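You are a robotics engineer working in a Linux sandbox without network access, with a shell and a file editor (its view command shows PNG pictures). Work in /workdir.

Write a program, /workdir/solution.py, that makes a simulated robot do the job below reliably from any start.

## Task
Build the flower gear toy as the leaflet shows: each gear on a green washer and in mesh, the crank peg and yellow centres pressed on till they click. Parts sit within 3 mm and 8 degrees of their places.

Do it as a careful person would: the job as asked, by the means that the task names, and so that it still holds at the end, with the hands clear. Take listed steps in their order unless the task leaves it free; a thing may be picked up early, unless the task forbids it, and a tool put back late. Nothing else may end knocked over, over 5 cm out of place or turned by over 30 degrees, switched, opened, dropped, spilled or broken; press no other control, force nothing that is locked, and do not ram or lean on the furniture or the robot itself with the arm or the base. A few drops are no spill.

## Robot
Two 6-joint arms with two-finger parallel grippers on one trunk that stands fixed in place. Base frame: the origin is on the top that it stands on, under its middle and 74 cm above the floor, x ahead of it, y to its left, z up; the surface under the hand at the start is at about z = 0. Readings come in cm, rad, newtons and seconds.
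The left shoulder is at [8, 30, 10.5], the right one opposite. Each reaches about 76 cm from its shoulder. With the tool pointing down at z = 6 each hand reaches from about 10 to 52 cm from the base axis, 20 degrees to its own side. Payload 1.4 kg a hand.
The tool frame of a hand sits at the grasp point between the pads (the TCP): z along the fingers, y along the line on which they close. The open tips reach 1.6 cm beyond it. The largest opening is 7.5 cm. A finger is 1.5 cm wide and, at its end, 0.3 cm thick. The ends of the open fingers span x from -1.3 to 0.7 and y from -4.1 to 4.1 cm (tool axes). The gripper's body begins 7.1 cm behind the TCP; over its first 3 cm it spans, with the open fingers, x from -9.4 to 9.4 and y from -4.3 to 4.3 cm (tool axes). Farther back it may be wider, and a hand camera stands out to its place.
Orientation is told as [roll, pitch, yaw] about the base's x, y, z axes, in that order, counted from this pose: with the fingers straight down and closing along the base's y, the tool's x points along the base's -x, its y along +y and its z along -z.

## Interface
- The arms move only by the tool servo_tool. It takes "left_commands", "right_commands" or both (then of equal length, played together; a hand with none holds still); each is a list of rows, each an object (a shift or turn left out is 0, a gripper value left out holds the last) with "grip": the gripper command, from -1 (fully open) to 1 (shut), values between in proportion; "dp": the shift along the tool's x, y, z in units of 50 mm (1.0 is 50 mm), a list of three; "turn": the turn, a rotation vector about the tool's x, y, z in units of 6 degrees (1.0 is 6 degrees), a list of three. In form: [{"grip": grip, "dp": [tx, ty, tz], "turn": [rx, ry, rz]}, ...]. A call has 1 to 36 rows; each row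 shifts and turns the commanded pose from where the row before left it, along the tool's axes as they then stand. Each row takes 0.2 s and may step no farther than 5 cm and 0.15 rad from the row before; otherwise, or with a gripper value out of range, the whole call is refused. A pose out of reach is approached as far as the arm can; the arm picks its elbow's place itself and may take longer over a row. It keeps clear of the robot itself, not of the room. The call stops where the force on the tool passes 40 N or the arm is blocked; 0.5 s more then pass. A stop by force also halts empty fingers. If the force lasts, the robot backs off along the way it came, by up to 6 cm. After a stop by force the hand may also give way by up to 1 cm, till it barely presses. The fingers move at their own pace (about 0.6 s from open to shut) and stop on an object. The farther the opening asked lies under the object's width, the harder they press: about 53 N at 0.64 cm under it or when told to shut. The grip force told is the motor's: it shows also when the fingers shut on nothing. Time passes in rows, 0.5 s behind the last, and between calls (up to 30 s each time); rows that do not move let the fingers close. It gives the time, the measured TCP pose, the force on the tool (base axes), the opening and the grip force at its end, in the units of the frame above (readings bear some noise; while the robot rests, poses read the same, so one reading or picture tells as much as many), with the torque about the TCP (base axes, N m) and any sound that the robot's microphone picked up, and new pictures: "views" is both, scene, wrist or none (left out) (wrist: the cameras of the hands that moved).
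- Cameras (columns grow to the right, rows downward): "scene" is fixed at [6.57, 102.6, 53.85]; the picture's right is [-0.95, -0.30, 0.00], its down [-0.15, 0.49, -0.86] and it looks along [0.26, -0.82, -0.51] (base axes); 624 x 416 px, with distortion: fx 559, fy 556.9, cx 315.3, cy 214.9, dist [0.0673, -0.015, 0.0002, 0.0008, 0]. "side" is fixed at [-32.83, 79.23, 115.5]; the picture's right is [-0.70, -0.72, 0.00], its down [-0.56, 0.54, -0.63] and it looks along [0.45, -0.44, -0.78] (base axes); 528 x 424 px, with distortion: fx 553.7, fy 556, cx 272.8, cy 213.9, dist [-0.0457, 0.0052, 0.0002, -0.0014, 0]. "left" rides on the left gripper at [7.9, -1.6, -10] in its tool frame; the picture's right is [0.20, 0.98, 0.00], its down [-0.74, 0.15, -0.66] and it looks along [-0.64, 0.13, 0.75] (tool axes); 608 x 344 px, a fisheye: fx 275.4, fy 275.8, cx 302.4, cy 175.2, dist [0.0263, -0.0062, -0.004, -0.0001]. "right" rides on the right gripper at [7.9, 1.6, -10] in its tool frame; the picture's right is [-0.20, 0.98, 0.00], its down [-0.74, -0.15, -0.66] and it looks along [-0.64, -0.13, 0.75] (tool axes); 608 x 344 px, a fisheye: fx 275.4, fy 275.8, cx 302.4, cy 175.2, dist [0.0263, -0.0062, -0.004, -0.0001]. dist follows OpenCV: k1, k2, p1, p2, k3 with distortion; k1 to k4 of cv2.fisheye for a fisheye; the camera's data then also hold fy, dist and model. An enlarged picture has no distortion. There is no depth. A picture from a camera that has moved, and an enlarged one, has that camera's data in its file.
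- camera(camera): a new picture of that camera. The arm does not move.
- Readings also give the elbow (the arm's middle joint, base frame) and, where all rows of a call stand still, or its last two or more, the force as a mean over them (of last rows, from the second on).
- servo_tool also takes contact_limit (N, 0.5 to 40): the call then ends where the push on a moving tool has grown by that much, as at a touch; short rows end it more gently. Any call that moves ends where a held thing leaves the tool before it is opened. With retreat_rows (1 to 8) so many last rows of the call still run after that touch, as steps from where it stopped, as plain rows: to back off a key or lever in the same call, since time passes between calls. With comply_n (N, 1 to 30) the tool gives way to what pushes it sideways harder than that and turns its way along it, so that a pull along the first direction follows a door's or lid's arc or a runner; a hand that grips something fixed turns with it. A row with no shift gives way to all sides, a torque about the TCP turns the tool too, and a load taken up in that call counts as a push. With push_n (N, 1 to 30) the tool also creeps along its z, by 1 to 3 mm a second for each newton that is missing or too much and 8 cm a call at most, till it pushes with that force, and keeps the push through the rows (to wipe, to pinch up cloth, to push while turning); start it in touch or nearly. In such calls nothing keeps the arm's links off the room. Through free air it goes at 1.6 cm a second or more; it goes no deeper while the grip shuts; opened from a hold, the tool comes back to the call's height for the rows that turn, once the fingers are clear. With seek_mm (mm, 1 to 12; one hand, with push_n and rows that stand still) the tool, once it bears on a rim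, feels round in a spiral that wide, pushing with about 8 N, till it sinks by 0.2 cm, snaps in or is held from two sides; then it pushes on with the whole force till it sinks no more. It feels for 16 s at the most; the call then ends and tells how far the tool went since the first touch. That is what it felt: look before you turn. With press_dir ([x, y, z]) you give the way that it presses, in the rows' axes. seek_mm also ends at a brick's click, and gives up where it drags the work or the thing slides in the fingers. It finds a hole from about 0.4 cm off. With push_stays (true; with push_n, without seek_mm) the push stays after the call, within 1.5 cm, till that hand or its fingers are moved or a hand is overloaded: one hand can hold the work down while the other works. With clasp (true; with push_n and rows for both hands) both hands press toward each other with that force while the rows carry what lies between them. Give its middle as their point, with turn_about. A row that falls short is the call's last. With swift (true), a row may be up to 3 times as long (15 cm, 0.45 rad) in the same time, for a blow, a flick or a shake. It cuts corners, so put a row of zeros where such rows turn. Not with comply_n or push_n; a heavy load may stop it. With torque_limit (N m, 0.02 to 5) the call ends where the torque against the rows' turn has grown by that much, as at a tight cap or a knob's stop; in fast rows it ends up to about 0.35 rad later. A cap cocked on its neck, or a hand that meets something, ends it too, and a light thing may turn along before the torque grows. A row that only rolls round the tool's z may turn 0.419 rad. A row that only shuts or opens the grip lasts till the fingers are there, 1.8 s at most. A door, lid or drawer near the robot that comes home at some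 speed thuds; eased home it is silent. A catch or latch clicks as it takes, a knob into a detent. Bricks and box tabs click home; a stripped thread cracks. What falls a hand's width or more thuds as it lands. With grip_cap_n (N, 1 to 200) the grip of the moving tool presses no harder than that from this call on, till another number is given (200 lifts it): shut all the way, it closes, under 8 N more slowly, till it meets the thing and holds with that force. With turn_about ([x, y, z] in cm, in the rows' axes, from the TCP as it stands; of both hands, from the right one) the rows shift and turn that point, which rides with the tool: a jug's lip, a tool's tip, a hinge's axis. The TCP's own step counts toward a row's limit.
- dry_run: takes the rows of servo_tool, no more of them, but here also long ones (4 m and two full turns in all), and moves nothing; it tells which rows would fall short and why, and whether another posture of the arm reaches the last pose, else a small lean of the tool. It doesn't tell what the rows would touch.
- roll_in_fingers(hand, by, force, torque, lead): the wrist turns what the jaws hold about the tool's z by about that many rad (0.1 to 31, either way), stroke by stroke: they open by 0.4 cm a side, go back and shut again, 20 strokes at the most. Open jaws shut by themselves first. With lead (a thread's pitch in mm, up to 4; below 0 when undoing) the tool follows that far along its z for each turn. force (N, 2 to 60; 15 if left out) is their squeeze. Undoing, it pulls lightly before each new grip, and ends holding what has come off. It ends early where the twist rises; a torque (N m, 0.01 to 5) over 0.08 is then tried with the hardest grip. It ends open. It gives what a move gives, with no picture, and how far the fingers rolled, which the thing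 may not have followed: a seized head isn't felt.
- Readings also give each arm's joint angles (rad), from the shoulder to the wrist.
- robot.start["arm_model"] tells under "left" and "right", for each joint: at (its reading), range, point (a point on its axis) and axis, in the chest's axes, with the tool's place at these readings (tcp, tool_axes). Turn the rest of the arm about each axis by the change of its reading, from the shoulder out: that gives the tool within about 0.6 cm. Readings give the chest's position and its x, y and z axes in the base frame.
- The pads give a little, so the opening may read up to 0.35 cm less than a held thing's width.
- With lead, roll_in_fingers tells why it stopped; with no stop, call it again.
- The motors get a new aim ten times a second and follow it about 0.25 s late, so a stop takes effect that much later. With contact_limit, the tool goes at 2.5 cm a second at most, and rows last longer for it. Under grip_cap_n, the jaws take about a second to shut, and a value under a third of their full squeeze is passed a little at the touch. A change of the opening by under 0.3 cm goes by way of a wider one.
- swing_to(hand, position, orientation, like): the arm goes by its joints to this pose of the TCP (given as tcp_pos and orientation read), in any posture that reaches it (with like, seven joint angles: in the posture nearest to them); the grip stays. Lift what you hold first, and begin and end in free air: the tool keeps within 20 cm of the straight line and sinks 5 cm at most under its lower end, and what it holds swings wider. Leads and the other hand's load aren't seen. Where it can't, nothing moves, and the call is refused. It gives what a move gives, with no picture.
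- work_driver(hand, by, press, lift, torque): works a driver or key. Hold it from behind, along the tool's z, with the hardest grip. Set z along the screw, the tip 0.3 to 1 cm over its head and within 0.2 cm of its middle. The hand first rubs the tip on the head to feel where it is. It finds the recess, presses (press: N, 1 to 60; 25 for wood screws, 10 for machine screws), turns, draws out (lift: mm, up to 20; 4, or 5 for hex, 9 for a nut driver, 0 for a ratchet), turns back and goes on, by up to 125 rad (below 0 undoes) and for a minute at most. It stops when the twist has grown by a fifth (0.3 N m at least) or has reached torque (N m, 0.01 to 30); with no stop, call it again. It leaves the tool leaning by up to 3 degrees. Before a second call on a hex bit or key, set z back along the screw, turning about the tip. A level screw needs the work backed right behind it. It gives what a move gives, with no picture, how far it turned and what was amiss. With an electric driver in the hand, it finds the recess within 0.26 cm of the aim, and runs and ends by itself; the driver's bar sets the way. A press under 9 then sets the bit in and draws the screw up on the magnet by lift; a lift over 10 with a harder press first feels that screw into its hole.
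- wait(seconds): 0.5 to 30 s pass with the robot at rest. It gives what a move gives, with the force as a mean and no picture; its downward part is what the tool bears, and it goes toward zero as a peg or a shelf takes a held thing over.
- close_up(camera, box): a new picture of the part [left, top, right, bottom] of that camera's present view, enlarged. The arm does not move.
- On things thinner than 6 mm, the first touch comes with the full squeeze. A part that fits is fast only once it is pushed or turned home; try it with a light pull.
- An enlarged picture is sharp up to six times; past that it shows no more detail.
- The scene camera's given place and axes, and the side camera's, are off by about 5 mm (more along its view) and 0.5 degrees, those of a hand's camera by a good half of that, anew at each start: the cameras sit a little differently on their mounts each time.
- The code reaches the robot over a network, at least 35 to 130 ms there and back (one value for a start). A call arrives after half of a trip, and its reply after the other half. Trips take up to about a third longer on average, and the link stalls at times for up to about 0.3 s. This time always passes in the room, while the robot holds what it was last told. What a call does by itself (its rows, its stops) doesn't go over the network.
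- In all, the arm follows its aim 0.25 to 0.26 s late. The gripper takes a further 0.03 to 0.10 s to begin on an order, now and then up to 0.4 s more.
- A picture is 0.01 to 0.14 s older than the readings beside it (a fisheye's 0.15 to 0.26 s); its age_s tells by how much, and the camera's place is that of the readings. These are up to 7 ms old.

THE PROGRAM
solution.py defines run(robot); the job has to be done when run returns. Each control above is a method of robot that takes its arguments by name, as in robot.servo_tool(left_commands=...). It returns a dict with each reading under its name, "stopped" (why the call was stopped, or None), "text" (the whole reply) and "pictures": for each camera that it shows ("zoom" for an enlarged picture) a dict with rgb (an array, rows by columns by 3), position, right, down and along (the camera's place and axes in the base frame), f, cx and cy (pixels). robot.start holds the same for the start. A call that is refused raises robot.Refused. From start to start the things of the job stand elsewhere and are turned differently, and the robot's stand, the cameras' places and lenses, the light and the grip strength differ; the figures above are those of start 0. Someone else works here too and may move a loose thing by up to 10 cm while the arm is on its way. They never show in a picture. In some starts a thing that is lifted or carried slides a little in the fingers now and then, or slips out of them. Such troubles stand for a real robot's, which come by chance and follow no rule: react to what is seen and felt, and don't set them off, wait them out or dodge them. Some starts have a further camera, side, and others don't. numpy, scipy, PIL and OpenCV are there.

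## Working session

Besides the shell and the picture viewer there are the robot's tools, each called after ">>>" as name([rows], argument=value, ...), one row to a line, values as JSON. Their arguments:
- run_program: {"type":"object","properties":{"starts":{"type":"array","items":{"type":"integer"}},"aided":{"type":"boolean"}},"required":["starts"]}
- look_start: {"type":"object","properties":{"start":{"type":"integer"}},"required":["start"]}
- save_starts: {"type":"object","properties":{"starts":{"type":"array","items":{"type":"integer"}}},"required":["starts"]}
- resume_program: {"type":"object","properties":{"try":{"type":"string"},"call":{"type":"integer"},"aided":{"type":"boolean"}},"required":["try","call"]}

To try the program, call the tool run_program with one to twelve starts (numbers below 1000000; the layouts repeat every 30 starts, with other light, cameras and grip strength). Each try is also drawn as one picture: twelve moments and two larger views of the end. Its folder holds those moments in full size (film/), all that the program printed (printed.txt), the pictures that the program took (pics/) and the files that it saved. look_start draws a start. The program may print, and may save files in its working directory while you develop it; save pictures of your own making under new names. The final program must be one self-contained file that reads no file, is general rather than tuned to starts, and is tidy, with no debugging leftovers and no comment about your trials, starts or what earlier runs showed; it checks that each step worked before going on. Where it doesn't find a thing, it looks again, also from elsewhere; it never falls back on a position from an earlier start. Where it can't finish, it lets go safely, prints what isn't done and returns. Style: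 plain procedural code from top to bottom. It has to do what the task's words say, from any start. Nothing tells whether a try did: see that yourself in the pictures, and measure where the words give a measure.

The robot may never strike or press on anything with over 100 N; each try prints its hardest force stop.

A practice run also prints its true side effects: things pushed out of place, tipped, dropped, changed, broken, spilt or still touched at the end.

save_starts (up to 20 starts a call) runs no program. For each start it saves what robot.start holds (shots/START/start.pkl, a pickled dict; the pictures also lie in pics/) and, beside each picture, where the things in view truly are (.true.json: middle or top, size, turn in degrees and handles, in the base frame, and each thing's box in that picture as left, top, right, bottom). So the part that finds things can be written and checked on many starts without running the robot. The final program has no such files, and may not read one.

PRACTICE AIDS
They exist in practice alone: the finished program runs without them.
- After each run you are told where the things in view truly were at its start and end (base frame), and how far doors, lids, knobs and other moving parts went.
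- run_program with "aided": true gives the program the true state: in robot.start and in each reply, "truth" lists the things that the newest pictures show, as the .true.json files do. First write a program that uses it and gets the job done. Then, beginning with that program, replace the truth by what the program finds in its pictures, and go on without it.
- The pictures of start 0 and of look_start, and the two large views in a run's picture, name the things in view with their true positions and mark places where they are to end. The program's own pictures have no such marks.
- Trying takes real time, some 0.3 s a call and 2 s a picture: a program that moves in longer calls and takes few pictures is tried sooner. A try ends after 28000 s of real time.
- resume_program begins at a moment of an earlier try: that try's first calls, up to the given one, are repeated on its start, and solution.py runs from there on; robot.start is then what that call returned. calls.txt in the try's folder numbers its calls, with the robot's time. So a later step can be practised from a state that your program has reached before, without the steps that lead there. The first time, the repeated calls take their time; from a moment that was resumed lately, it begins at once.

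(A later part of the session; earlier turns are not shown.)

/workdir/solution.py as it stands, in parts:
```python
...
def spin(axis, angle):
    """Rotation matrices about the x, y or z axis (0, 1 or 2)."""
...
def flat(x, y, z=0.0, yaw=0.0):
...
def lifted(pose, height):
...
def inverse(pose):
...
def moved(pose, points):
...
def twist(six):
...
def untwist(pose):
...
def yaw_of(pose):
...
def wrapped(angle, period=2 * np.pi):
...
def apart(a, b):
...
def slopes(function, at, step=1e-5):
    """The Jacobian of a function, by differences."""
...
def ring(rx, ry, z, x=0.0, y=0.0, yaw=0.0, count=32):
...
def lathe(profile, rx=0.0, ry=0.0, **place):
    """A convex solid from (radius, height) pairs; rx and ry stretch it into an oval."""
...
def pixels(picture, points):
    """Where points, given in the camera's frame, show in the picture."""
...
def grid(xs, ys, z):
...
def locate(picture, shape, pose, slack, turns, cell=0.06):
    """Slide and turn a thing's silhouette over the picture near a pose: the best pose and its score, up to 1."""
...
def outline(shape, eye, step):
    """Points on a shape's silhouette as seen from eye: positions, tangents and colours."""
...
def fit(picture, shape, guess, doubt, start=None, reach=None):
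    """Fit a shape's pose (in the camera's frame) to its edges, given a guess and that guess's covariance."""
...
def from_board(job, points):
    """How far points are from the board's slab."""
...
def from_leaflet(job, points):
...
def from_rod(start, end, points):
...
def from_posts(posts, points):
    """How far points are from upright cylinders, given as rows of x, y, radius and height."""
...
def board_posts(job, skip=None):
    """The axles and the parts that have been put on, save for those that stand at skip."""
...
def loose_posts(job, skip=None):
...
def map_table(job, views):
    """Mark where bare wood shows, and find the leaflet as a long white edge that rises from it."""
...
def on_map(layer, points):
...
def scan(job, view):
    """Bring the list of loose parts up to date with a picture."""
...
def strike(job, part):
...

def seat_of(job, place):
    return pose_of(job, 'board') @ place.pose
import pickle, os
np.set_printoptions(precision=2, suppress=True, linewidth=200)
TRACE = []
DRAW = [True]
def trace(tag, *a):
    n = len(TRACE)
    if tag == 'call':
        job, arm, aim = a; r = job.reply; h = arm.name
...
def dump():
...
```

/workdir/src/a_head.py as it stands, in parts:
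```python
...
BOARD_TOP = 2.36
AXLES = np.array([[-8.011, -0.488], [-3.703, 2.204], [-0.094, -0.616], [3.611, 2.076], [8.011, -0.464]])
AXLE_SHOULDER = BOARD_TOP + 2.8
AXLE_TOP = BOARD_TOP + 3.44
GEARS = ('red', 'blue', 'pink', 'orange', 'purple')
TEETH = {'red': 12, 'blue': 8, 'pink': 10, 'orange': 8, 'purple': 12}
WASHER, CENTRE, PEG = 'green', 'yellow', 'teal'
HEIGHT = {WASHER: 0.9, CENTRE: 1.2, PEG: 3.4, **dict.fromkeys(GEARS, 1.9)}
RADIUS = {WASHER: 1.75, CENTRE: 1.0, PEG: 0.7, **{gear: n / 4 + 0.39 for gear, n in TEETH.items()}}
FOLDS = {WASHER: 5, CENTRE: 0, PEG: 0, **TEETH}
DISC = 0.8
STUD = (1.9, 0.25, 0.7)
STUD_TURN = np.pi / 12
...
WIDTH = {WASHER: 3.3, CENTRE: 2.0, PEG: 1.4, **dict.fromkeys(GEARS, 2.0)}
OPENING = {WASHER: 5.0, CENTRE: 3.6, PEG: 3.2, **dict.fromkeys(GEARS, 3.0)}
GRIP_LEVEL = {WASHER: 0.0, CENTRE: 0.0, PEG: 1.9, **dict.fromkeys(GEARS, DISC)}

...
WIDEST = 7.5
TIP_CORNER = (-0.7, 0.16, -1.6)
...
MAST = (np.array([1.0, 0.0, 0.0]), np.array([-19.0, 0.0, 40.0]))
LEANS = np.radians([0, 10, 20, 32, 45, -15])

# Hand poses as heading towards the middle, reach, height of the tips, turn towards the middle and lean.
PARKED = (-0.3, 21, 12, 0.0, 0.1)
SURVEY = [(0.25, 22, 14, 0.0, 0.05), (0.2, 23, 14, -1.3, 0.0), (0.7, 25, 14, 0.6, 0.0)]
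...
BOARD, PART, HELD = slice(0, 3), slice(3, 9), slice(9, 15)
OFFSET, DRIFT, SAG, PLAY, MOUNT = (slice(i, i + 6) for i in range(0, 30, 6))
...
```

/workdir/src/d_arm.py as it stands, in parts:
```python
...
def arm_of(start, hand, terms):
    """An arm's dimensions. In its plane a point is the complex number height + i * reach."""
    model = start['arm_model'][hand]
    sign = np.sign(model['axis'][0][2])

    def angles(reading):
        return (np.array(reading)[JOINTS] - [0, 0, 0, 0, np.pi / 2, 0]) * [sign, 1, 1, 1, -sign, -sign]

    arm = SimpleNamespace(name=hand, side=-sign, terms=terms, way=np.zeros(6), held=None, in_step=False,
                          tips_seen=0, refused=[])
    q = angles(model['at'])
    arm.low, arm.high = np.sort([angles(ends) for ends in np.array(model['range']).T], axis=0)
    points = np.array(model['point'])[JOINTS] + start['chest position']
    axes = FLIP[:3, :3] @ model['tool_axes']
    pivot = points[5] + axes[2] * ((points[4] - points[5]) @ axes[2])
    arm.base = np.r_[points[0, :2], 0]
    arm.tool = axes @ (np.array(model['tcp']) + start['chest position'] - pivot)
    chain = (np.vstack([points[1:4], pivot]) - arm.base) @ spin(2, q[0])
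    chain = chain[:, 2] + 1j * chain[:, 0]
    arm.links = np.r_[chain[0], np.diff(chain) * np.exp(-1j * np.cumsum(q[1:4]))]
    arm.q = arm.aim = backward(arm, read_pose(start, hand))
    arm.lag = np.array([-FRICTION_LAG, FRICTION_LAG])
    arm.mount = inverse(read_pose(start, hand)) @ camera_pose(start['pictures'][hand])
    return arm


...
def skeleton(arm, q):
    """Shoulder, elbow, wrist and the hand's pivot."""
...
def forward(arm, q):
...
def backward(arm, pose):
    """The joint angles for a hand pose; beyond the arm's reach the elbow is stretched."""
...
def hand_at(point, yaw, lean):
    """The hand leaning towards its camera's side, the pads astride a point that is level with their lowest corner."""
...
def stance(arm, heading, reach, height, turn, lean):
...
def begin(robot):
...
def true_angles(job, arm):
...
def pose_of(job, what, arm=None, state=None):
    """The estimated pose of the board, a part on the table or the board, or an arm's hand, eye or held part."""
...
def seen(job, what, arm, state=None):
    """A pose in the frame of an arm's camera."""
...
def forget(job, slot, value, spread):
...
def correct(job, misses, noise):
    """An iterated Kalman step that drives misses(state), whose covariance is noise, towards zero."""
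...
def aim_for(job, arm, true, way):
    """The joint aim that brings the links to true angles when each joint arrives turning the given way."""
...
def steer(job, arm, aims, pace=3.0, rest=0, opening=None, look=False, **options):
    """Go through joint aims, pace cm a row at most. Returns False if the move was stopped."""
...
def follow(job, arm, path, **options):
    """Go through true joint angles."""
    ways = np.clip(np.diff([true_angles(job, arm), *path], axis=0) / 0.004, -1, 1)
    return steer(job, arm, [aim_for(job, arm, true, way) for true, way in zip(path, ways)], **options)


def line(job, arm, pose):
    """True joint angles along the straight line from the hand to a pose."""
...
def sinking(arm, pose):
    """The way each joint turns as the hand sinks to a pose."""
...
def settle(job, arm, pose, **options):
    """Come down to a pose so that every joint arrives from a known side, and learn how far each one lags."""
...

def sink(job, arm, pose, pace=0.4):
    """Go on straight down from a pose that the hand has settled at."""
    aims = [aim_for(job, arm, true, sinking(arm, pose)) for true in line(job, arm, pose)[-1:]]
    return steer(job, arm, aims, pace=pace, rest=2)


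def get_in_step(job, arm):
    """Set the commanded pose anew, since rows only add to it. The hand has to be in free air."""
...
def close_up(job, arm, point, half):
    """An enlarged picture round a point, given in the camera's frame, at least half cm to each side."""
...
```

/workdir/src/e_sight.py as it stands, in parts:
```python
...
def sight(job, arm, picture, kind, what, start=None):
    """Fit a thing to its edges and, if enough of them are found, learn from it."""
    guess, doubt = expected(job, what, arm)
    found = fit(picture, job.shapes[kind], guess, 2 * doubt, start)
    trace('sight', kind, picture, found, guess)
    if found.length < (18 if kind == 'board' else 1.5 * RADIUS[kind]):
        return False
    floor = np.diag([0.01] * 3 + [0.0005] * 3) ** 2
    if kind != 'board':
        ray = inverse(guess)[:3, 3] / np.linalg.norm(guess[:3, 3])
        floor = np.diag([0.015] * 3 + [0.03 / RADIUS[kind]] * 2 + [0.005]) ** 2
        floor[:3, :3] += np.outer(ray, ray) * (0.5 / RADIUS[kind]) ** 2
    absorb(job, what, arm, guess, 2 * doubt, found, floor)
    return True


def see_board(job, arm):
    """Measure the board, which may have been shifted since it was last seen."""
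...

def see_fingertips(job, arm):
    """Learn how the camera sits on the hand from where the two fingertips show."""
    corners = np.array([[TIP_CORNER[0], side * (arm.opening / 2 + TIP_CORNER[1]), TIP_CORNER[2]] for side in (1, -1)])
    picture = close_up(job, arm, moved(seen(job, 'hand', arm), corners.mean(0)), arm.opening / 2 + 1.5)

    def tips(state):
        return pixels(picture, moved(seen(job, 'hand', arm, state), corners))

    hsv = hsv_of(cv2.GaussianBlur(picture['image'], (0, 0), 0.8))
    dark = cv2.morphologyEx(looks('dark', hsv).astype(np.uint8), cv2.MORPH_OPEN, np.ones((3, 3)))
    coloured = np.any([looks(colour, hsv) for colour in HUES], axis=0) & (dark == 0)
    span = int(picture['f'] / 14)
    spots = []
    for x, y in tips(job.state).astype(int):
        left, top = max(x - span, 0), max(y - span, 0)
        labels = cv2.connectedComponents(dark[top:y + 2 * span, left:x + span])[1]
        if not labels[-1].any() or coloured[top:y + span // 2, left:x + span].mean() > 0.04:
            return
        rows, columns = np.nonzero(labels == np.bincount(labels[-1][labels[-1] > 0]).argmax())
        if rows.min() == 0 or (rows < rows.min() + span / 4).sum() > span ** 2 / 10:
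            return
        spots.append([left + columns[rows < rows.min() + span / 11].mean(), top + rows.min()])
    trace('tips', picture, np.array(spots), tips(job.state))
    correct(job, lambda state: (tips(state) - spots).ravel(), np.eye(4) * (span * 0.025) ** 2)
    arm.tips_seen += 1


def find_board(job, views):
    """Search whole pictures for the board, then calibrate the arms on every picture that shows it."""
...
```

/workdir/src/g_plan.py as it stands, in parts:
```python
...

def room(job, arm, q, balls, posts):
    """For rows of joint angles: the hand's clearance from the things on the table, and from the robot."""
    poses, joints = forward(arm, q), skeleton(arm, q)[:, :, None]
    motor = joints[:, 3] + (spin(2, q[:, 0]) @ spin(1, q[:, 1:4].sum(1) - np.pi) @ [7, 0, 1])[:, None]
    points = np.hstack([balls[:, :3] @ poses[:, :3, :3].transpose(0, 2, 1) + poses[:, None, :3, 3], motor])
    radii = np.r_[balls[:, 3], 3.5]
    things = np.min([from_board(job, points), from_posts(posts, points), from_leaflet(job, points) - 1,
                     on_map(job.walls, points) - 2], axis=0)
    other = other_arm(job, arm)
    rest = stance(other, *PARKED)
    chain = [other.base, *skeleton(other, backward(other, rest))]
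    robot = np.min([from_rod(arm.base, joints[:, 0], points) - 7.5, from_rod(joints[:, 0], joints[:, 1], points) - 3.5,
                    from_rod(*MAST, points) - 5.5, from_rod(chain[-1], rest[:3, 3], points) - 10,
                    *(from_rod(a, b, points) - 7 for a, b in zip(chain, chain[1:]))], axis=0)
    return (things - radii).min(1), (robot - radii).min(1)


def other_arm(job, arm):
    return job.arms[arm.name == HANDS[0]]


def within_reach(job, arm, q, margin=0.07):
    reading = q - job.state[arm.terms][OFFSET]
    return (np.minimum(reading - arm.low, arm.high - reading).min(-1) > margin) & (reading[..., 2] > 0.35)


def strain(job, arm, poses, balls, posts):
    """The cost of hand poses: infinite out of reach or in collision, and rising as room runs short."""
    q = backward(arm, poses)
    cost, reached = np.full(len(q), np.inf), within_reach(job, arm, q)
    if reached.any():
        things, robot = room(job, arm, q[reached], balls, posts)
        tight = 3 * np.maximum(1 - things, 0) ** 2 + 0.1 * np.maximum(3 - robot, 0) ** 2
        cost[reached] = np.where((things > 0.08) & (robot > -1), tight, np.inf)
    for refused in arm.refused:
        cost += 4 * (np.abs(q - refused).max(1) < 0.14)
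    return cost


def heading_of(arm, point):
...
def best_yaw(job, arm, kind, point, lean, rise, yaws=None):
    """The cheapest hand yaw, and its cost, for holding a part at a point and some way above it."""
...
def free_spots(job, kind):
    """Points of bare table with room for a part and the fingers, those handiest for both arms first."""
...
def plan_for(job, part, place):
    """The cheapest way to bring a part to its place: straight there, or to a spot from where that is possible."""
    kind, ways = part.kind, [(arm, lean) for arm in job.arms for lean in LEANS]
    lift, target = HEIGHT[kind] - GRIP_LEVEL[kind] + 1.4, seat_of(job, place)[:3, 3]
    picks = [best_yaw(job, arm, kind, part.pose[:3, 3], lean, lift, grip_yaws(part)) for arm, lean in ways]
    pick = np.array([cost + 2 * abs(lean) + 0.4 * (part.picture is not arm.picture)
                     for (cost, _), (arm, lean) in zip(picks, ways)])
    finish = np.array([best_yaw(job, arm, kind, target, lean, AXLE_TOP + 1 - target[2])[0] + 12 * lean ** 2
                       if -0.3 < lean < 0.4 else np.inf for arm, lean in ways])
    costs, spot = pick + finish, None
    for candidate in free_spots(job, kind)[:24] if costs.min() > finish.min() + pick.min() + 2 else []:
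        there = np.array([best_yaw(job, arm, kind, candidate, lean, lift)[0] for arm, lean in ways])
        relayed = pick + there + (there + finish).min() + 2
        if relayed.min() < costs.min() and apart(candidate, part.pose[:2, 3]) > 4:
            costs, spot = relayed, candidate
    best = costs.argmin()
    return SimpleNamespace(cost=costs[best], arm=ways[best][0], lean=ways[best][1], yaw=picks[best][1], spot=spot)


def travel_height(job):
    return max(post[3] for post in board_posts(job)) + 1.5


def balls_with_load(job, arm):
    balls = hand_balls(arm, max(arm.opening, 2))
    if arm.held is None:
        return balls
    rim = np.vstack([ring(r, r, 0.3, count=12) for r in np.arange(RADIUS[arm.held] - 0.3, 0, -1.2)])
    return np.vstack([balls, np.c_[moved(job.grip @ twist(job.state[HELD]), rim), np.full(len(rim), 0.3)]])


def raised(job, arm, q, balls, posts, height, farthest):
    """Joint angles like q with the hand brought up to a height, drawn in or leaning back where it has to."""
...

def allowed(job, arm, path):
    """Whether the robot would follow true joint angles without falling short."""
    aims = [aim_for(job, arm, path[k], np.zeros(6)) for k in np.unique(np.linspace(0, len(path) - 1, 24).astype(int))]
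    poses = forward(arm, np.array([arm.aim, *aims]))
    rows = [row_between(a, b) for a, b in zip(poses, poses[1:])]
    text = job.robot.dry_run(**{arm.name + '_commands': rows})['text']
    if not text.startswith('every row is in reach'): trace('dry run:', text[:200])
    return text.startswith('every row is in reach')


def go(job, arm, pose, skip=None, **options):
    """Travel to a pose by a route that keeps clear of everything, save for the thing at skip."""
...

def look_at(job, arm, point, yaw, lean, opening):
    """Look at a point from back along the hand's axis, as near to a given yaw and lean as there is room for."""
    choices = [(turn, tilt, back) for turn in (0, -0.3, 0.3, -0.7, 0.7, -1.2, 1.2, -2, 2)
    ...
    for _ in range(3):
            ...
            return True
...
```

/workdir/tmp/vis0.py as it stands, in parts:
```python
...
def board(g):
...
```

View /workdir/tmp/a.png

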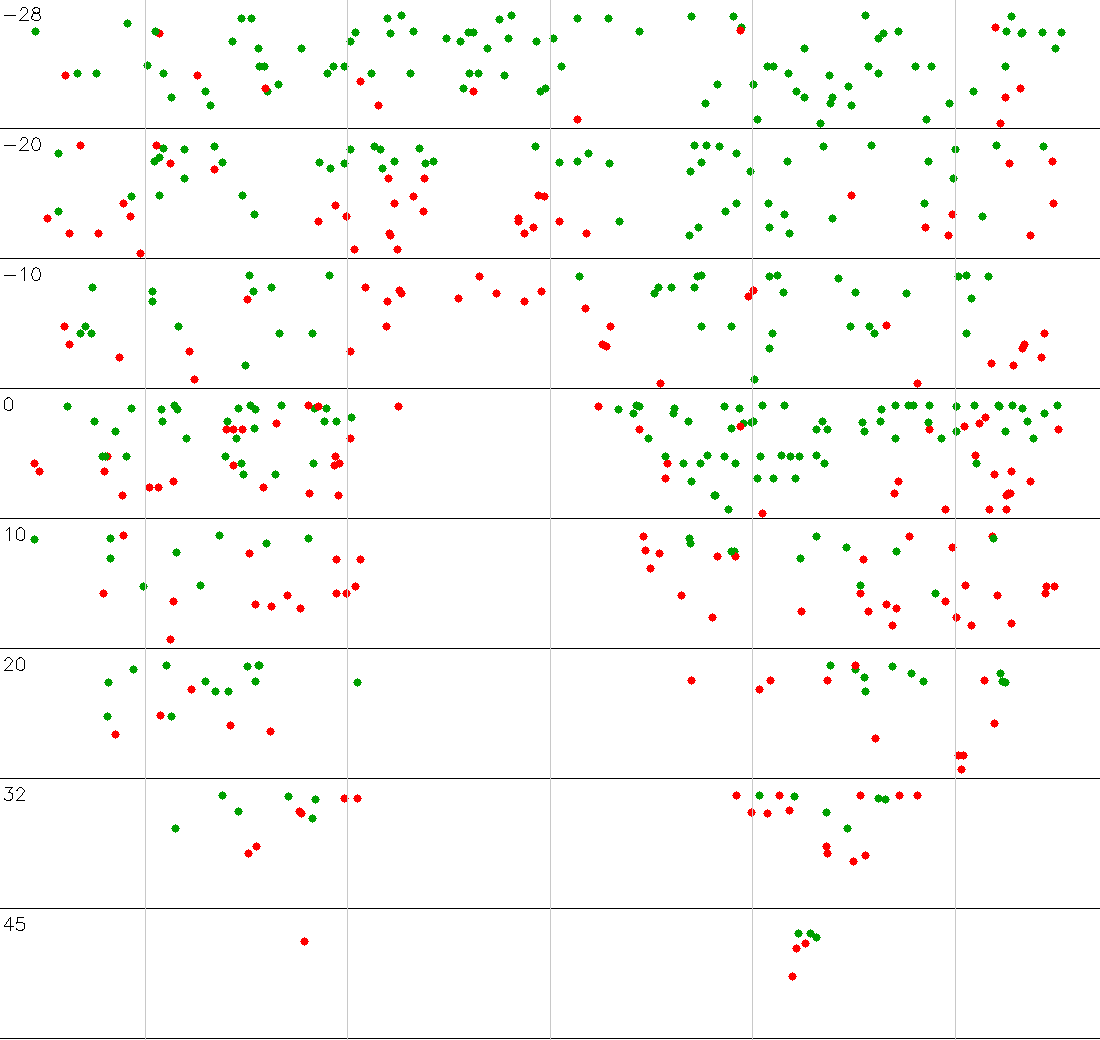

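```bash
cd /workdir; python3 - <<'E'
s=open('src/a_head.py').read()
s=s.replace("[0, 10, 20, 32, 45, -15]","[0, 10, 20, 32, 45, -14, -26]")
s=s.replace("GRIP_LEVEL = {","""PIN = {WASHER: AXLE_TOP - BOARD_TOP, CENTRE: AXLE_TOP - AXLE_SHOULDER, PEG: STUD[2],
       **dict.fromkeys(GEARS, AXLE_TOP - BOARD_TOP - HEIGHT[WASHER])}
GRIP_LEVEL = {""")
s=s.replace("# Hand poses as","""SEARCH = [(0, 0), (0, 0), (0.13, 0), (-0.13, 0), (0, 0.13), (0, -0.13), (0.26, 0), (-0.26, 0)]

# Hand poses as""").replace("])\n\nSEARCH","])\nSEARCH")
open('src/a_head.py','w').write(s)

s=open('src/d_arm.py').read()
s=s.replace("tips_seen=0, refused=[])","parked=False, tips_seen=0, refused=[])")
s=s.replace("""    return steer(job, arm, [aim_for(job, arm, true, way) for true, way in zip(path, ways)], **options)
""","""    if not steer(job, arm, [aim_for(job, arm, true, way) for true, way in zip(path, ways)], **options):
        return False
    arm.way = np.where(np.abs(ways[-1]) == 1, ways[-1], arm.way)
    return True
""")
s=s.replace('''def sink(job, arm, pose, pace=0.4):
    """Go on straight down from a pose that the hand has settled at."""
    aims = [aim_for(job, arm, true, sinking(arm, pose)) for true in line(job, arm, pose)[-1:]]
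    return steer(job, arm, aims, pace=pace, rest=2)
''','''def sink(job, arm, pose, pace=0.4, **options):
    """Go on straight down from a pose that the hand has settled at."""
    return steer(job, arm, [aim_for(job, arm, backward(arm, pose), sinking(arm, pose))], pace=pace, rest=2, **options)


def rise(job, arm, height, **options):
    """Go straight up, as far as that is within reach."""
    path = [q for q in line(job, arm, lifted(pose_of(job, 'hand', arm), height)) if within_reach(job, arm, q, 0.04)]
    return follow(job, arm, path or [true_angles(job, arm)], pace=1.0, **options)


def within_reach(job, arm, q, margin=0.07):
    reading = q - job.state[arm.terms][OFFSET]
    return (np.minimum(reading - arm.low, arm.high - reading).min(-1) > margin) & (reading[..., 2] > 0.35)
''')
open('src/d_arm.py','w').write(s)

s=open('src/g_plan.py').read()
a=s.index('def within_reach(');b=s.index('def strain(');s=s[:a]+s[b:]
a=s.index('def room(');b=s.index('def other_arm(')
s=s[:a]+'''def placed(arm, q, balls):
    """The middles and radii of the hand's balls and of the wrist's motor, for rows of joint angles."""
    poses = forward(arm, q)
    motor = skeleton(arm, q)[:, 3] + spin(2, q[:, 0]) @ spin(1, q[:, 1:4].sum(1) - np.pi) @ [7, 0, 1]
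    points = balls[:, :3] @ poses[:, :3, :3].transpose(0, 2, 1) + poses[:, None, :3, 3]
    return np.hstack([points, motor[:, None]]), np.r_[balls[:, 3], 3.5]


def room(job, arm, q, balls, posts):
    """The hand's clearance from what stands on the table."""
    points, radii = placed(arm, q, balls)
    return (np.min([from_board(job, points), from_posts(posts, points), from_leaflet(job, points) - 1,
                    on_map(job.walls, points) - 2], axis=0) - radii).min(1)


def elbow_room(job, arm, q, balls):
    """The hand's rough clearance from its own arm, the mast and the other arm at rest."""
    reading = q - job.state[arm.terms][OFFSET]
    (points, radii), joints = placed(arm, reading, balls), skeleton(arm, reading)[:, :, None]
    other = other_arm(job, arm)
    rest = stance(other, *PARKED)
    chain = [other.base, *skeleton(other, backward(other, rest))]
    rods = [(arm.base, joints[:, 0], 6.5), (joints[:, 0], joints[:, 1], 3.5), (*MAST, 6), (chain[-1], rest[:3, 3], 10)]
    rods += [(a, b, 7) for a, b in zip(chain, chain[1:])]
    return (np.min([from_rod(a, b, points) - radius for a, b, radius in rods], axis=0) - radii).min(1)


'''+s[b:]
s=s.replace("things, robot = room(job, arm, q[reached], balls, posts)","things, robot = room(job, arm, q[reached], balls, posts), elbow_room(job, arm, q[reached], balls)")
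s=s.replace("0.1 * np.maximum(3 - robot, 0) ** 2","0.15 * np.maximum(2.5 - robot, 0) ** 2").replace("(robot > -1)","(robot > -2)")
a=s.index('def go(');b=s.index('def look_at(')
s=s[:a]+'''def go(job, arm, pose, onward=None, **options):
    """Travel to a pose by a route that keeps clear of everything, if the onward pose can be reached from there."""
    if not arm.in_step:
        get_in_step(job, arm)
    balls, posts = balls_with_load(job, arm), board_posts(job) + loose_posts(job)
    start, goal = true_angles(job, arm), backward(arm, pose)
    last = goal if onward is None else backward(arm, onward)
    for above, farthest in ((None, 99), (0, 99), (2.5, 99), (0, 40), (2.5, 30)):
        if above is None and np.linalg.norm(pose[:3, 3] - forward(arm, start)[:3, 3]) > 12:
            continue
        route = [start, goal]
        if above is not None:
            route[1:1] = [raised(job, arm, q, balls, posts, travel_height(job) + above, farthest) for q in route]
        path = np.vstack([np.linspace(a, b, 2 + int(np.abs(b - a).max() / 0.03)) for a, b in zip(route, route[1:])])
        clear = room(job, arm, path, balls, posts)
        if clear.min() > min(clear[0], clear[-1], 1.1) - 0.15 and allowed(job, arm, path, last):
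            trace('go', above, farthest, clear[[0, -1]], round(clear.min(), 2))
            corners = [b for a, b in zip(route, route[1:]) if np.abs(b - a).max() > 0.005 or b is goal]
            if follow(job, arm, corners, **{'rest': 1, **options}) and np.abs(arm.aim - arm.q).max() < 0.045:
                return True
            arm.aim, arm.in_step = arm.q, False
            break
    trace('! go failed', arm.name, pose[:3, 3], clear[[0, -1]], clear.min())
    if arm.held is None or holding(arm):
        arm.refused.append(last)
    return False


def holding(arm):
    return arm.held is not None and abs(arm.opening - WIDTH[arm.held] + 0.15) < 0.45


'''+s[b:]
s=s.replace('''def allowed(job, arm, path):
    """Whether the robot would follow true joint angles without falling short."""
    aims = [aim_for(job, arm, path[k], np.zeros(6)) for k in np.unique(np.linspace(0, len(path) - 1, 24).astype(int))]
    poses = forward(arm, np.array([arm.aim, *aims]))
''','''def allowed(job, arm, path, last):
    """Whether the robot would follow true joint angles to the last without falling short."""
    samples = [*path[::len(path) // 24 + 1][1:], path[-1], last]
    poses = forward(arm, np.array([arm.aim, *(aim_for(job, arm, true, np.zeros(6)) for true in samples)]))
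''')
s=s.replace("moved(job.grip @ twist(job.state[HELD]), rim)","moved(grip_of(job), rim)")
s=s.replace("if -0.3 < lean < 0.4","if -0.3 < lean < 0.4")
s=s.replace("def travel_height(job):",'''def seat_of(job, place):
    return pose_of(job, 'board') @ place.pose


def grip_of(job):
    return job.grip @ twist(job.state[HELD])


def travel_height(job):''')
open('src/g_plan.py','w').write(s)

s=open('src/e_sight.py').read()
s=s.replace("found = fit(picture, job.shapes[kind], guess, 2 * doubt, start)","found = fit(picture, job.shapes[kind], guess, 2 * doubt, start, None if kind == 'board' else 0.2)")
s=s.replace("def see_fingertips(job, arm):",'''def see_part(job, arm, picture, kind, what, slack, play):
    """Find a part within slack and a play of turn from where it is expected, and measure it."""
    turns = np.linspace(-play, play, 1 + 2 * int(play / 0.05)) if FOLDS[kind] else [0]
    pose, score = locate(picture, job.shapes[kind], seen(job, what, arm), slack, turns)
    trace('located', kind, what, round(score, 2), untwist(inverse(seen(job, what, arm)) @ pose)[[0, 1, 5]])
    return score > 0.35 and sight(job, arm, picture, kind, what, pose)


def zoomed(job, arm, kind, what):
    middle = moved(seen(job, what, arm), [0, 0, HEIGHT[kind] / 2])
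    return close_up(job, arm, middle, max(RADIUS[kind], HEIGHT[kind] / 3) + 0.9)


def see_held(job, arm):
    """Measure the part in the fingers, which may have slid since it was last seen."""
    job.doubt[HELD, HELD] += np.diag([0.08, 0.08, 0.04, 0.012, 0.012, 0.03]) ** 2
    found = see_part(job, arm, zoomed(job, arm, arm.held, 'held'), arm.held, 'held', 0.8, 0.11)
    trace('held', job, arm)
    return found


def see_mounted(job, arm, place, height_doubt):
    """Measure a part on its place: how far it stands above its seat, or None. Its turn is noted."""
    job.part = place.pose
    forget(job, PART, 0, [0.04, 0.04, height_doubt, 0.02, 0.02, 0.2])
    picture = zoomed(job, arm, place.kind, 'mounted')
    if not see_part(job, arm, picture, place.kind, 'mounted', 1.2, np.pi / max(FOLDS[place.kind], 1)):
        return None
    trace('mounted', place.kind, job.state[PART][:3], np.degrees(job.state[PART][3:]))
    place.pose = place.pose @ flat(0, 0, 0, job.state[PART][5])
    return job.state[PART][2]


def see_stud(job, arm, part):
    """Turn the red gear's pose by whole teeth, so that its stud stands at STUD_TURN."""
    job.part = flat(*part.pose[:2, 3], 0, yaw_of(part.pose))
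    forget(job, PART, 0, [0.6, 0.6, 0.005, 0.003, 0.003, 0.1])
    picture = zoomed(job, arm, 'red', 'loose')
    if not see_part(job, arm, picture, 'red', 'loose', 0.6, 0.11):
        return
    pose, (offset, radius, height) = seen(job, 'loose', arm), STUD
    shading = cv2.GaussianBlur(np.log(picture['image'].sum(2) + 30), (0, 0), 1.5)
    scores = []
    for tooth in range(TEETH['red']):
        stud = pose @ flat(0, 0, 0, STUD_TURN + tooth * 2 * STUD_TURN) @ flat(offset, 0, DISC)
        eye = inverse(stud)[:3, 3]
        rims = [outline([('red', 0, lathe([(r, 0), (r, height)]))], eye, 0.01)[0] for r in (0.6 * radius, 1.4 * radius)]
        patch = np.zeros(shading.shape, np.uint8)
        cv2.fillConvexPoly(patch, cv2.convexHull(pixels(picture, moved(stud, rims[1])).astype(np.int32)), 1)
        scores.append(np.hypot(*np.gradient(shading))[patch > 0].mean() if patch.any() else 0)
    part.pose = pose_of(job, 'loose') @ flat(0, 0, 0, np.argmax(scores) * 2 * STUD_TURN)
    part.stud_seen = part.picture
    trace('stud', job, part, np.array(scores), picture, pose)


def see_fingertips(job, arm):''')
open('src/e_sight.py','w').write(s)
E
cat > src/h_job.py <<'E'
# ---------------------------------------------------------------- handling a part

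def tip_height(job, arm, state=None):
    corners = moved(pose_of(job, 'hand', arm, state), [[x, 0, TIP_CORNER[2]] for x in (TIP_CORNER[0], 0.8)])
    return corners[:, 2].min()


def bear_on(job, arm, hand, height):
    """Sink by hand(z) until height(state) stops following, and learn from it that this height is zero."""
    for depth in (0.5, 1.0, 1.5):
        if not sink(job, arm, hand(-depth)):
            return False
        if height(job.state) > 0.27 - depth:
            slope = slopes(lambda state: np.array([height(state)]), job.state)[0]
            trace('touch', round(height(job.state), 2), depth, round(np.sqrt(slope @ job.doubt @ slope), 2))
            if abs(height(job.state)) > 0.3 + 3 * np.sqrt(slope @ job.doubt @ slope):
                return False
            correct(job, lambda state: np.array([height(state)]), np.eye(1) * 0.1 ** 2)
            return True
    return False


def pick(job, arm, part, yaw, lean):
    """Come down round a loose part until the fingertips touch, grip it and lift it."""
    kind = part.kind
    floor = DISC * (kind in GEARS)
    job.part = flat(*part.pose[:2, 3], 0, yaw_of(part.pose))
    forget(job, PART, 0, [0.6, 0.6, 0.005, 0.003, 0.003, 0.1])

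    def hand(height):
        return hand_at([*pose_of(job, 'loose')[:2, 3], floor + height], yaw + job.state[PART][5], lean)

    if not go(job, arm, hand(HEIGHT[kind] - floor + 1), hand(0), opening=OPENING[kind], look=True):
        return False
    if not see_part(job, arm, arm.picture, kind, 'loose', 2, 0.11):
        return False
    if apart(hand(0)[:2, 3], pose_of(job, 'hand', arm)[:2, 3]) > 0.3:
        settle(job, arm, hand(HEIGHT[kind] - floor + 0.7), look=True)
        if not see_part(job, arm, arm.picture, kind, 'loose', 0.6, 0.06):
            return False
    for _ in range(3):
        down = settle(job, arm, hand(0.5)) and bear_on(job, arm, hand, lambda state: tip_height(job, arm, state) - floor)
        trace('astride', (inverse(hand(0)) @ pose_of(job, 'hand', arm))[:3, 3])
        if not down or apart(hand(0)[:2, 3], pose_of(job, 'hand', arm)[:2, 3]) < 0.22:
            break
    if down and GRIP_LEVEL[kind] > floor:
        down = settle(job, arm, hand(GRIP_LEVEL[kind]))
    if down:
        arm.held, arm.lean = kind, lean
        steer(job, arm, [], opening=0, rest=3, grip_cap_n=25)
    if not holding(arm):
        trace('! pick failed', down, arm.opening)
        let_go(job, arm, OPENING[kind], HEIGHT[kind] + 1)
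        return False
    upright = inverse(hand_at([0, 0, GRIP_LEVEL[kind]], 0, lean))
    lying = inverse(upright) @ inverse(pose_of(job, 'hand', arm)) @ pose_of(job, 'loose')
    job.grip = upright @ flat(lying[0, 3], 0, lying[2, 3] * (kind == PEG), yaw_of(lying))
    forget(job, HELD, 0, [0.12, 0.12, 0.08 if kind == PEG else 0.02, 0.01, 0.01, 0.04])
    strike(job, part)
    rise(job, arm, 2.4, grip_cap_n=200, look=True)
    if holding(arm):
        see_held(job, arm)
    return holding(arm)


def let_go(job, arm, opening, height, **options):
    """Ease any push, open the fingers and lift the hand."""
    sink(job, arm, pose_of(job, 'hand', arm))
    steer(job, arm, [], opening=opening, rest=2, grip_cap_n=200)
    arm.held = None
    rise(job, arm, height, **options)


def turn_in_hand(job, arm):
    return yaw_of(hand_at([0, 0, 0], 0, arm.lean) @ grip_of(job))


def put_down(job, arm, spots):
    """Stand the held part on the first of some spots of the table that the hand can get to."""
    kind = arm.held
    for spot in spots:
        cost, yaw = best_yaw(job, arm, kind, spot, arm.lean, HEIGHT[kind] - GRIP_LEVEL[kind] + 1.4)
        seat = flat(*spot, yaw + turn_in_hand(job, arm))

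        def hand(height):
            return lifted(seat, height) @ inverse(grip_of(job))

        if not holding(arm):
            break
        if cost < 8 and go(job, arm, hand(2), hand(0), look=True):
            see_held(job, arm)
            if settle(job, arm, hand(0.6)) and holding(arm):
                bear_on(job, arm, hand, lambda state: pose_of(job, 'held', arm, state)[2, 3])
                pose = pose_of(job, 'held', arm)
                job.loose.append(SimpleNamespace(kind=kind, pose=flat(*pose[:2, 3], 0, yaw_of(pose)), range=60, picture=None))
                let_go(job, arm, OPENING[kind], HEIGHT[kind] - GRIP_LEVEL[kind] + 1.4)
                return True
    return False


def stud_place(red):
    return red.pose @ flat(0, 0, 0, STUD_TURN) @ flat(STUD[0], 0, DISC)


def built(job, kind):
    return next(place for place in job.built if place.kind == kind)


def above_seat(job, arm, place, state=None):
    """Where the held part's foot is, counted from its seat along the base's axes."""
    return (pose_of(job, 'held', arm, state) - pose_of(job, 'board', arm, state) @ place.pose)[:3, 3]


def hand_over(job, place, height, shift=(0, 0), turn=0.0):
    return flat(*shift, height) @ seat_of(job, place) @ flat(0, 0, 0, turn) @ inverse(grip_of(job))


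def line_up(job, arm, place, shift):
    """Bring the held part to rest just over its pin, by sight and then by the readings."""
    height = PIN[place.kind] + 0.4
    for _ in range(4):
        if not settle(job, arm, hand_over(job, place, height, shift), look=True, rest=0) or not holding(arm):
            return False
        seen_both = see_board(job, arm) & see_held(job, arm)
        if place.kind == PEG:
            see_mounted(job, arm, built(job, 'red'), 0.02)
            place.pose = stud_place(built(job, 'red')) @ flat(0, 0, 0, place.turn - yaw_of(stud_place(built(job, 'red'))))
        trace('over', seen_both, above_seat(job, arm, place) - [*shift, height])
        if apart(above_seat(job, arm, place), shift) > 1.5 or not seen_both:
            return False
        if apart(above_seat(job, arm, place), shift) < 0.3:
            break
    bias = np.zeros(2)
    for attempt in range(4):
        miss = above_seat(job, arm, place)[:2] - shift
        if np.hypot(*miss) < 0.06:
            break
        bias -= 0.6 * miss * (attempt > 0)
        if not settle(job, arm, hand_over(job, place, height - 0.1, shift + bias)):
            return False
        trace('aligned', above_seat(job, arm, place) - [*shift, height - 0.1])
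    place.shift = shift + bias
    return True


def wiggle(job, arm, place, twirl):
    """Press lightly while the part circles round its pin and turns to and fro."""
    height = above_seat(job, arm, place)[2] - 0.6
    angles = np.linspace(0, 2 * np.pi, 9)
    poses = [hand_over(job, place, height, 0.15 * np.array([np.cos(a), np.sin(a)]), twirl * np.sin(a)) for a in angles]
    return follow(job, arm, [backward(arm, pose) for pose in poses], pace=0.15)


def press_home(job, arm, place):
    """Push a part that is on its pin down to its seat; a centre or the peg until it clicks."""
    if place.kind in (CENTRE, PEG):
        for depth in (1.0, 1.7, 2.5):
            if job.sounds[-1:] in (['snap'], ['click']):
                break
            sink(job, arm, hand_over(job, place, -depth, place.shift))
            trace('press', depth, above_seat(job, arm, place))
        return job.sounds[-1:] in (['snap'], ['click'])
    for twirl in (0.08, 0.14, 0.22, 0.3, None):
        height = above_seat(job, arm, place)[2]
        goal = height - 1.1 if height > PIN[place.kind] - 0.9 else -0.35
        sink(job, arm, hand_over(job, place, goal, place.shift), pace=0.5)
        trace('down', goal, above_seat(job, arm, place))
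        if above_seat(job, arm, place)[2] < 0.35 or not holding(arm):
            break
        if twirl and above_seat(job, arm, place)[2] > goal + 0.5:
            wiggle(job, arm, place, twirl * (place.kind in GEARS))
            trace('wiggled', twirl, above_seat(job, arm, place))
    return above_seat(job, arm, place)[2] < 0.35


def mount(job, arm, place):
    """Carry the held part to its place and put it on. Returns whether it went home."""
    kind, pin = place.kind, PIN[place.kind]
    hover = max(AXLE_TOP + 0.8 - place.pose[2, 3], pin + 0.8)
    for _ in range(4):
        seat, turn = seat_of(job, place), turn_in_hand(job, arm)
        yaws = yaw_of(seat) - turn + np.arange(FOLDS[kind]) * 2 * np.pi / FOLDS[kind] if place.in_mesh else None
        cost, yaw = best_yaw(job, arm, kind, seat[:3, 3], arm.lean, hover + 0.2, yaws)
        if cost > 12 or not holding(arm):
            return False
        place.pose = place.pose @ flat(0, 0, 0, yaw + turn - yaw_of(seat))
        place.turn = yaw_of(place.pose)
        trace('mount', kind, round(cost, 1), round(np.degrees(wrapped(yaw - heading_of(arm, seat[:3, 3])))))
        if go(job, arm, hand_over(job, place, hover), hand_over(job, place, 0)):
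            break
    else:
        return False
    for shift in np.array(SEARCH) @ spin(2, yaw)[:2, :2].T:
        if not line_up(job, arm, place, shift):
            return False
        job.sounds = []
        sink(job, arm, hand_over(job, place, max(pin - 1.1, -0.35), place.shift))
        height = above_seat(job, arm, place)[2]
        trace('sunk', above_seat(job, arm, place), 'pin', pin)
        if height < pin - 0.3 and press_home(job, arm, place):
            return holding(arm)
        if not holding(arm):
            return False
        if abs(above_seat(job, arm, place)[2] - pin) < 0.5:
            job.doubt[HELD, HELD][2, 2] += 0.1 ** 2
            correct(job, lambda state: above_seat(job, arm, place, state)[2:] - pin + 0.05, np.eye(1) * 0.08 ** 2)
        else:
            rise(job, arm, pin + 0.5 - above_seat(job, arm, place)[2])
    return False


# ---------------------------------------------------------------- the job

def use(job, arm):
    other = other_arm(job, arm)
    other.parked = other.parked or go(job, other, stance(other, *PARKED))
    arm.parked = False


def look_round(job, arm, point, yaw=None, lean=0.0, opening=WIDEST - 0.5):
    """Look at a point and take in all that the picture shows."""
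    use(job, arm)
    if not look_at(job, arm, point, heading_of(arm, point) if yaw is None else yaw, lean, opening):
        return False
    if arm.tips_seen < 2:
        see_fingertips(job, arm)
    see_board(job, arm)
    scan(job, arm)
    return True


def survey(job):
    """Look over the table with both hands: find the board, the leaflet and the parts."""
    views = [SimpleNamespace(**vars(arm)) for arm in job.arms]
    for stances in (SURVEY, [(heading + 0.45, reach, 17, turn + 0.6, 0.3) for heading, reach, _, turn, _ in SURVEY]):
        for arm in job.arms:
            get_in_step(job, arm)
            for place, opening in zip(stances, (7, 3, 0.3)):
                follow(job, arm, [backward(arm, stance(arm, *place))], pace=4, opening=opening, look=True, rest=1)
                views.append(SimpleNamespace(**vars(arm)))
                if opening > 1:
                    see_fingertips(job, arm)
            arm.parked = follow(job, arm, [backward(arm, stance(arm, *PARKED))], pace=4)
        if find_board(job, views):
            break
    else:
        return False
    map_table(job, views)
    for arm in job.arms:
        ends = moved(pose_of(job, 'board'), [[x, 0, BOARD_TOP] for x in (-7, 7)])
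        if look_round(job, arm, min(ends, key=lambda end: apart(end, arm.base))):
            views.append(SimpleNamespace(**vars(arm)))
    map_table(job, views)
    job.loose = []
    for view in views:
        scan(job, view)
    return True


def candidates(job, kind):
    """The loose parts of a kind, as many as are still needed, from those nearest to the board."""
    needed = (len(AXLES) if kind in (WASHER, CENTRE) else 1) - sum(place.kind == kind for place in job.built)
    parts = [part for part in job.loose if part.kind == kind]
    return sorted(parts, key=lambda part: apart(part.pose[:2, 3], job.state[BOARD]))[:needed]


def search(job, kind):
    """Look over the table from further places, where least has been seen first, until a part of a kind shows."""
    points = grid(np.arange(-10, 65, 14.0), np.arange(-70, 71, 14.0), 0).reshape(-1, 3)
    points = points[(np.hypot(*(points[:, :2] - job.state[BOARD][:2]).T) < 58) & (from_leaflet(job, points) > 3)]
    unknown = on_map(job.evidence == 0, points[:, None] + grid(*[np.arange(-8, 9)] * 2, 0).reshape(-1, 3)).mean(1)
    bare = on_map(job.wood, points[:, None] + ring(9, 9, 0)).mean(1)
    order = np.argsort(-np.minimum(unknown, 0.1) - 0.1 * bare)
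    for point in points[order][bare[order] > 0.25][:16]:
        if candidates(job, kind):
            break
        trace('search', kind, point)
        look_round(job, min(job.arms, key=lambda arm: abs(apart(point, arm.base) - 25)), point, lean=0.2)
    return bool(candidates(job, kind))


def bring(job, place):
    """Fetch a part and put it on its place, beginning anew whenever a step fails."""
    kind = place.kind
    for _ in range(40):
        if not candidates(job, kind) and not search(job, kind):
            return False
        part = max(candidates(job, kind), key=lambda part: (any(part.picture is arm.picture and arm.aimed is part
                                                                for arm in job.arms), part.pose[1, 3]))
        plan = plan_for(job, part, place)
        arm = plan.arm
        trace('plan', kind, part.pose[:2, 3], arm.name, round(plan.cost, 1), 'lean', round(np.degrees(plan.lean)), 'yaw', round(np.degrees(wrapped(plan.yaw - heading_of(arm, part.pose[:3, 3])))), plan.spot)
        if part.picture is not arm.picture or arm.aimed is not part:
            arm.aimed = part
            if look_round(job, arm, part.pose[:3, 3], plan.yaw, plan.lean, OPENING[kind]):
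                if part.picture is not arm.picture:
                    strike(job, part)
                elif kind == 'red':
                    see_stud(job, arm, part)
            continue
        if plan.cost == np.inf:
            return False
        if not pick(job, arm, part, plan.yaw, plan.lean):
            pass
        elif plan.spot is None and mount(job, arm, place):
            let_go(job, arm, WIDTH[kind] + 1.0, max(HEIGHT[kind] - GRIP_LEVEL[kind], PIN[kind]) + 0.9, look=True)
            see_board(job, arm)
            height = see_mounted(job, arm, place, 0.5)
            trace('placed', job, place, height)
            job.built.append(place)
            return True
        elif holding(arm):
            rise(job, arm, 1.5)
            put_down(job, arm, [*([] if plan.spot is None else [plan.spot]), *free_spots(job, kind)])
        if arm.held is not None:
            trace('!! lost', kind, job.reply['time_s'], job.reply['stopped'])
            below = pose_of(job, 'held', arm)[:3, 3] * [1, 1, 0]
            let_go(job, arm, OPENING[kind], 1.5)
            look_round(job, arm, below)
    return False


def meshing(index, phase, other):
    """The turn of the gear on one axle that meshes with the gear on a neighbouring axle at a given turn."""
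    towards = np.arctan2(*(AXLES[other] - AXLES[index])[::-1])
    return towards + np.pi - (np.pi - TEETH[GEARS[index]] * (towards - phase)) / TEETH[GEARS[other]]


def gear_place(job, index):
    """The place of a gear, turned to mesh with the nearest gears on either side, through those still missing."""
    phases = []
    for step in (1, -1):
        for first in (index + step, index + 2 * step):
            if 0 <= first < len(GEARS) and any(place.kind == GEARS[first] for place in job.built):
                phase = yaw_of(built(job, GEARS[first]).pose)
                for k in range(first, index, -step):
                    phase = meshing(k, phase, k - step)
                phases.append(phase)
                break
    pitch = 2 * np.pi / TEETH[GEARS[index]]
    phase = phases[0] + wrapped(phases[-1] - phases[0], pitch) / 2 if phases else 0
    trace('phases', GEARS[index], np.degrees(wrapped(np.array(phases) - phase, pitch)))
    return SimpleNamespace(kind=GEARS[index], pose=flat(*AXLES[index], BOARD_TOP + HEIGHT[WASHER], phase), in_mesh=bool(phases))


def places(job):
    """The places in the leaflet's order; each is worked out once those before it are filled."""
    from_left = sorted(AXLES, key=lambda axle: -moved(pose_of(job, 'board'), [*axle, 0])[1])
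    for axle in from_left:
        yield SimpleNamespace(kind=WASHER, pose=flat(*axle, BOARD_TOP), in_mesh=False)
    for index in (4, 2, 0, 3, 1):
        yield gear_place(job, index)
    yield SimpleNamespace(kind=PEG, pose=stud_place(built(job, 'red')), in_mesh=False)
    for axle in from_left:
        yield SimpleNamespace(kind=CENTRE, pose=flat(*axle, AXLE_SHOULDER), in_mesh=False)


def run(robot):
    job = begin(robot)
    if not survey(job):
        print('Not done: the board was not found.')
        return
    for place in places(job):
        if not bring(job, place):
            print('Not done:', place.kind, len(job.built))
            break
    else:
        print('Done')
    for arm in job.arms:
        use(job, arm)
E
sed -i 's/parked=False, tips_seen=0/parked=False, aimed=None, tips_seen=0/' src/d_arm.py
cat > tmp/dbg.py <<'E'


import pickle, os, traceback
np.set_printoptions(precision=2, suppress=True, linewidth=200)
TRACE = []
def slim(p): return {k: v for k, v in p.items() if k != 'image'}
def truth(job, name, p):
    T = [t for t in job.reply.get('truth', []) if name in t['name']]
    return min(T, key=lambda t: apart(t['centre'], p)) if T else None
NAME = {WASHER: 'washer', CENTRE: 'centre', PEG: 'peg', **dict.fromkeys(GEARS, 'petal gear')}
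def trace(tag, *a):
    n = len(TRACE)
    if tag == 'call':
        job, arm, aim = a; r = job.reply; h = arm.name
        print('      . %.0fs c%d %s lag %s w %.2f F %s' % (r['time_s'], CALLS[0], h[0], ((aim - arm.q) * 1e3).round().astype(int), arm.opening, np.round(r.get(h + '_mean force', r[h + '_wrist_force']), 0)), r['stopped'] or '', {k: v for k, v in r.items() if not k.startswith(('left_', 'right_', 'chest')) and k not in ('truth', 'pictures', 'text', 'time_s', 'stopped')} or '')
        if r['stopped']: print('!! stopped', r['time_s'], r['stopped'], arm.held)
    elif tag == 'sight':
        kind, picture, found, guess = a
        d = untwist(inverse(guess) @ found.pose)
        print('  #%d sight %s len %.1f share %.2f noise %.2f d' % (n, kind, found.length, found.share, getattr(found, 'noise', 0)), d[:3] * 10, np.degrees(d[3:]))
        TRACE.append((tag, kind, slim(picture), found.pose, guess, found.length, found.share))
    elif tag == 'tips':
        picture, spots, pred = a
        print('  #%d tips' % n, (spots - pred).ravel())
        TRACE.append((tag, slim(picture), spots, pred))
    elif tag == 'held':
        job, arm = a; G = hand_at([0, 0, GRIP_LEVEL[arm.held]], 0, arm.lean) @ grip_of(job)
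        print('   held', arm.held, G[:3, 3], np.degrees([np.arcsin(-G[1, 2]), np.arcsin(G[0, 2]), yaw_of(G)]))
    elif tag == 'stud':
        job, part, scores, picture, pose = a; t = truth(job, 'petal gear', part.pose[:2, 3])
        print('  #%d stud' % n, (scores / np.median(scores)), 'yaw - true', t and round(np.degrees(wrapped(yaw_of(part.pose) - np.radians(t['yaw'])))))
        TRACE.append(('sight', 'red', slim(picture), pose, pose, scores, 'stud'))
    elif tag == 'placed':
        job, place, height = a; t = truth(job, NAME[place.kind], seat_of(job, place)[:2, 3])
        print('== placed', place.kind, '%.0fs' % job.reply['time_s'], height if height is None else round(height, 2), 'turn', round(np.degrees(wrapped(yaw_of(place.pose) - place.turn)), 1), 'true', t and (t['centre'], t['tilt'], t['yaw']))
    elif tag == 'blob': pass
    elif tag[0] == '!': print(tag, *a)
    else: print('  ', tag, *a)
CALLS = [0]
class Counted:
    def __init__(self, robot): self.robot = robot; self.start = robot.start; self.Refused = robot.Refused
    def __getattr__(self, name):
        def call(**k):
            CALLS[0] += 1
            return getattr(self.robot, name)(**k)
        return call
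_log = open('log.txt', 'w')
_print = print
def print(*a):
    _print(*a, file=_log, flush=True)
    if str(a[0]).startswith(('Not done', 'Done', '!!')): _print(*a)
_run = run
def run(robot):
    try: _run(Counted(robot))
    except Exception: print('!!', traceback.format_exc()[-700:])
    finally: pickle.dump(TRACE, open('trace.pkl', 'wb'))
E
cat > tmp/mk.sh <<'E'
#!/bin/bash
cd /workdir; cat src/[a-z]_*.py tmp/dbg.py "$@" > solution.py; python3 -m py_compile solution.py; python3 -m pyflakes solution.py 2>/dev/null | head
E
tmp/mk.sh; wc -l solution.py
```

```text
1550 solution.py
```

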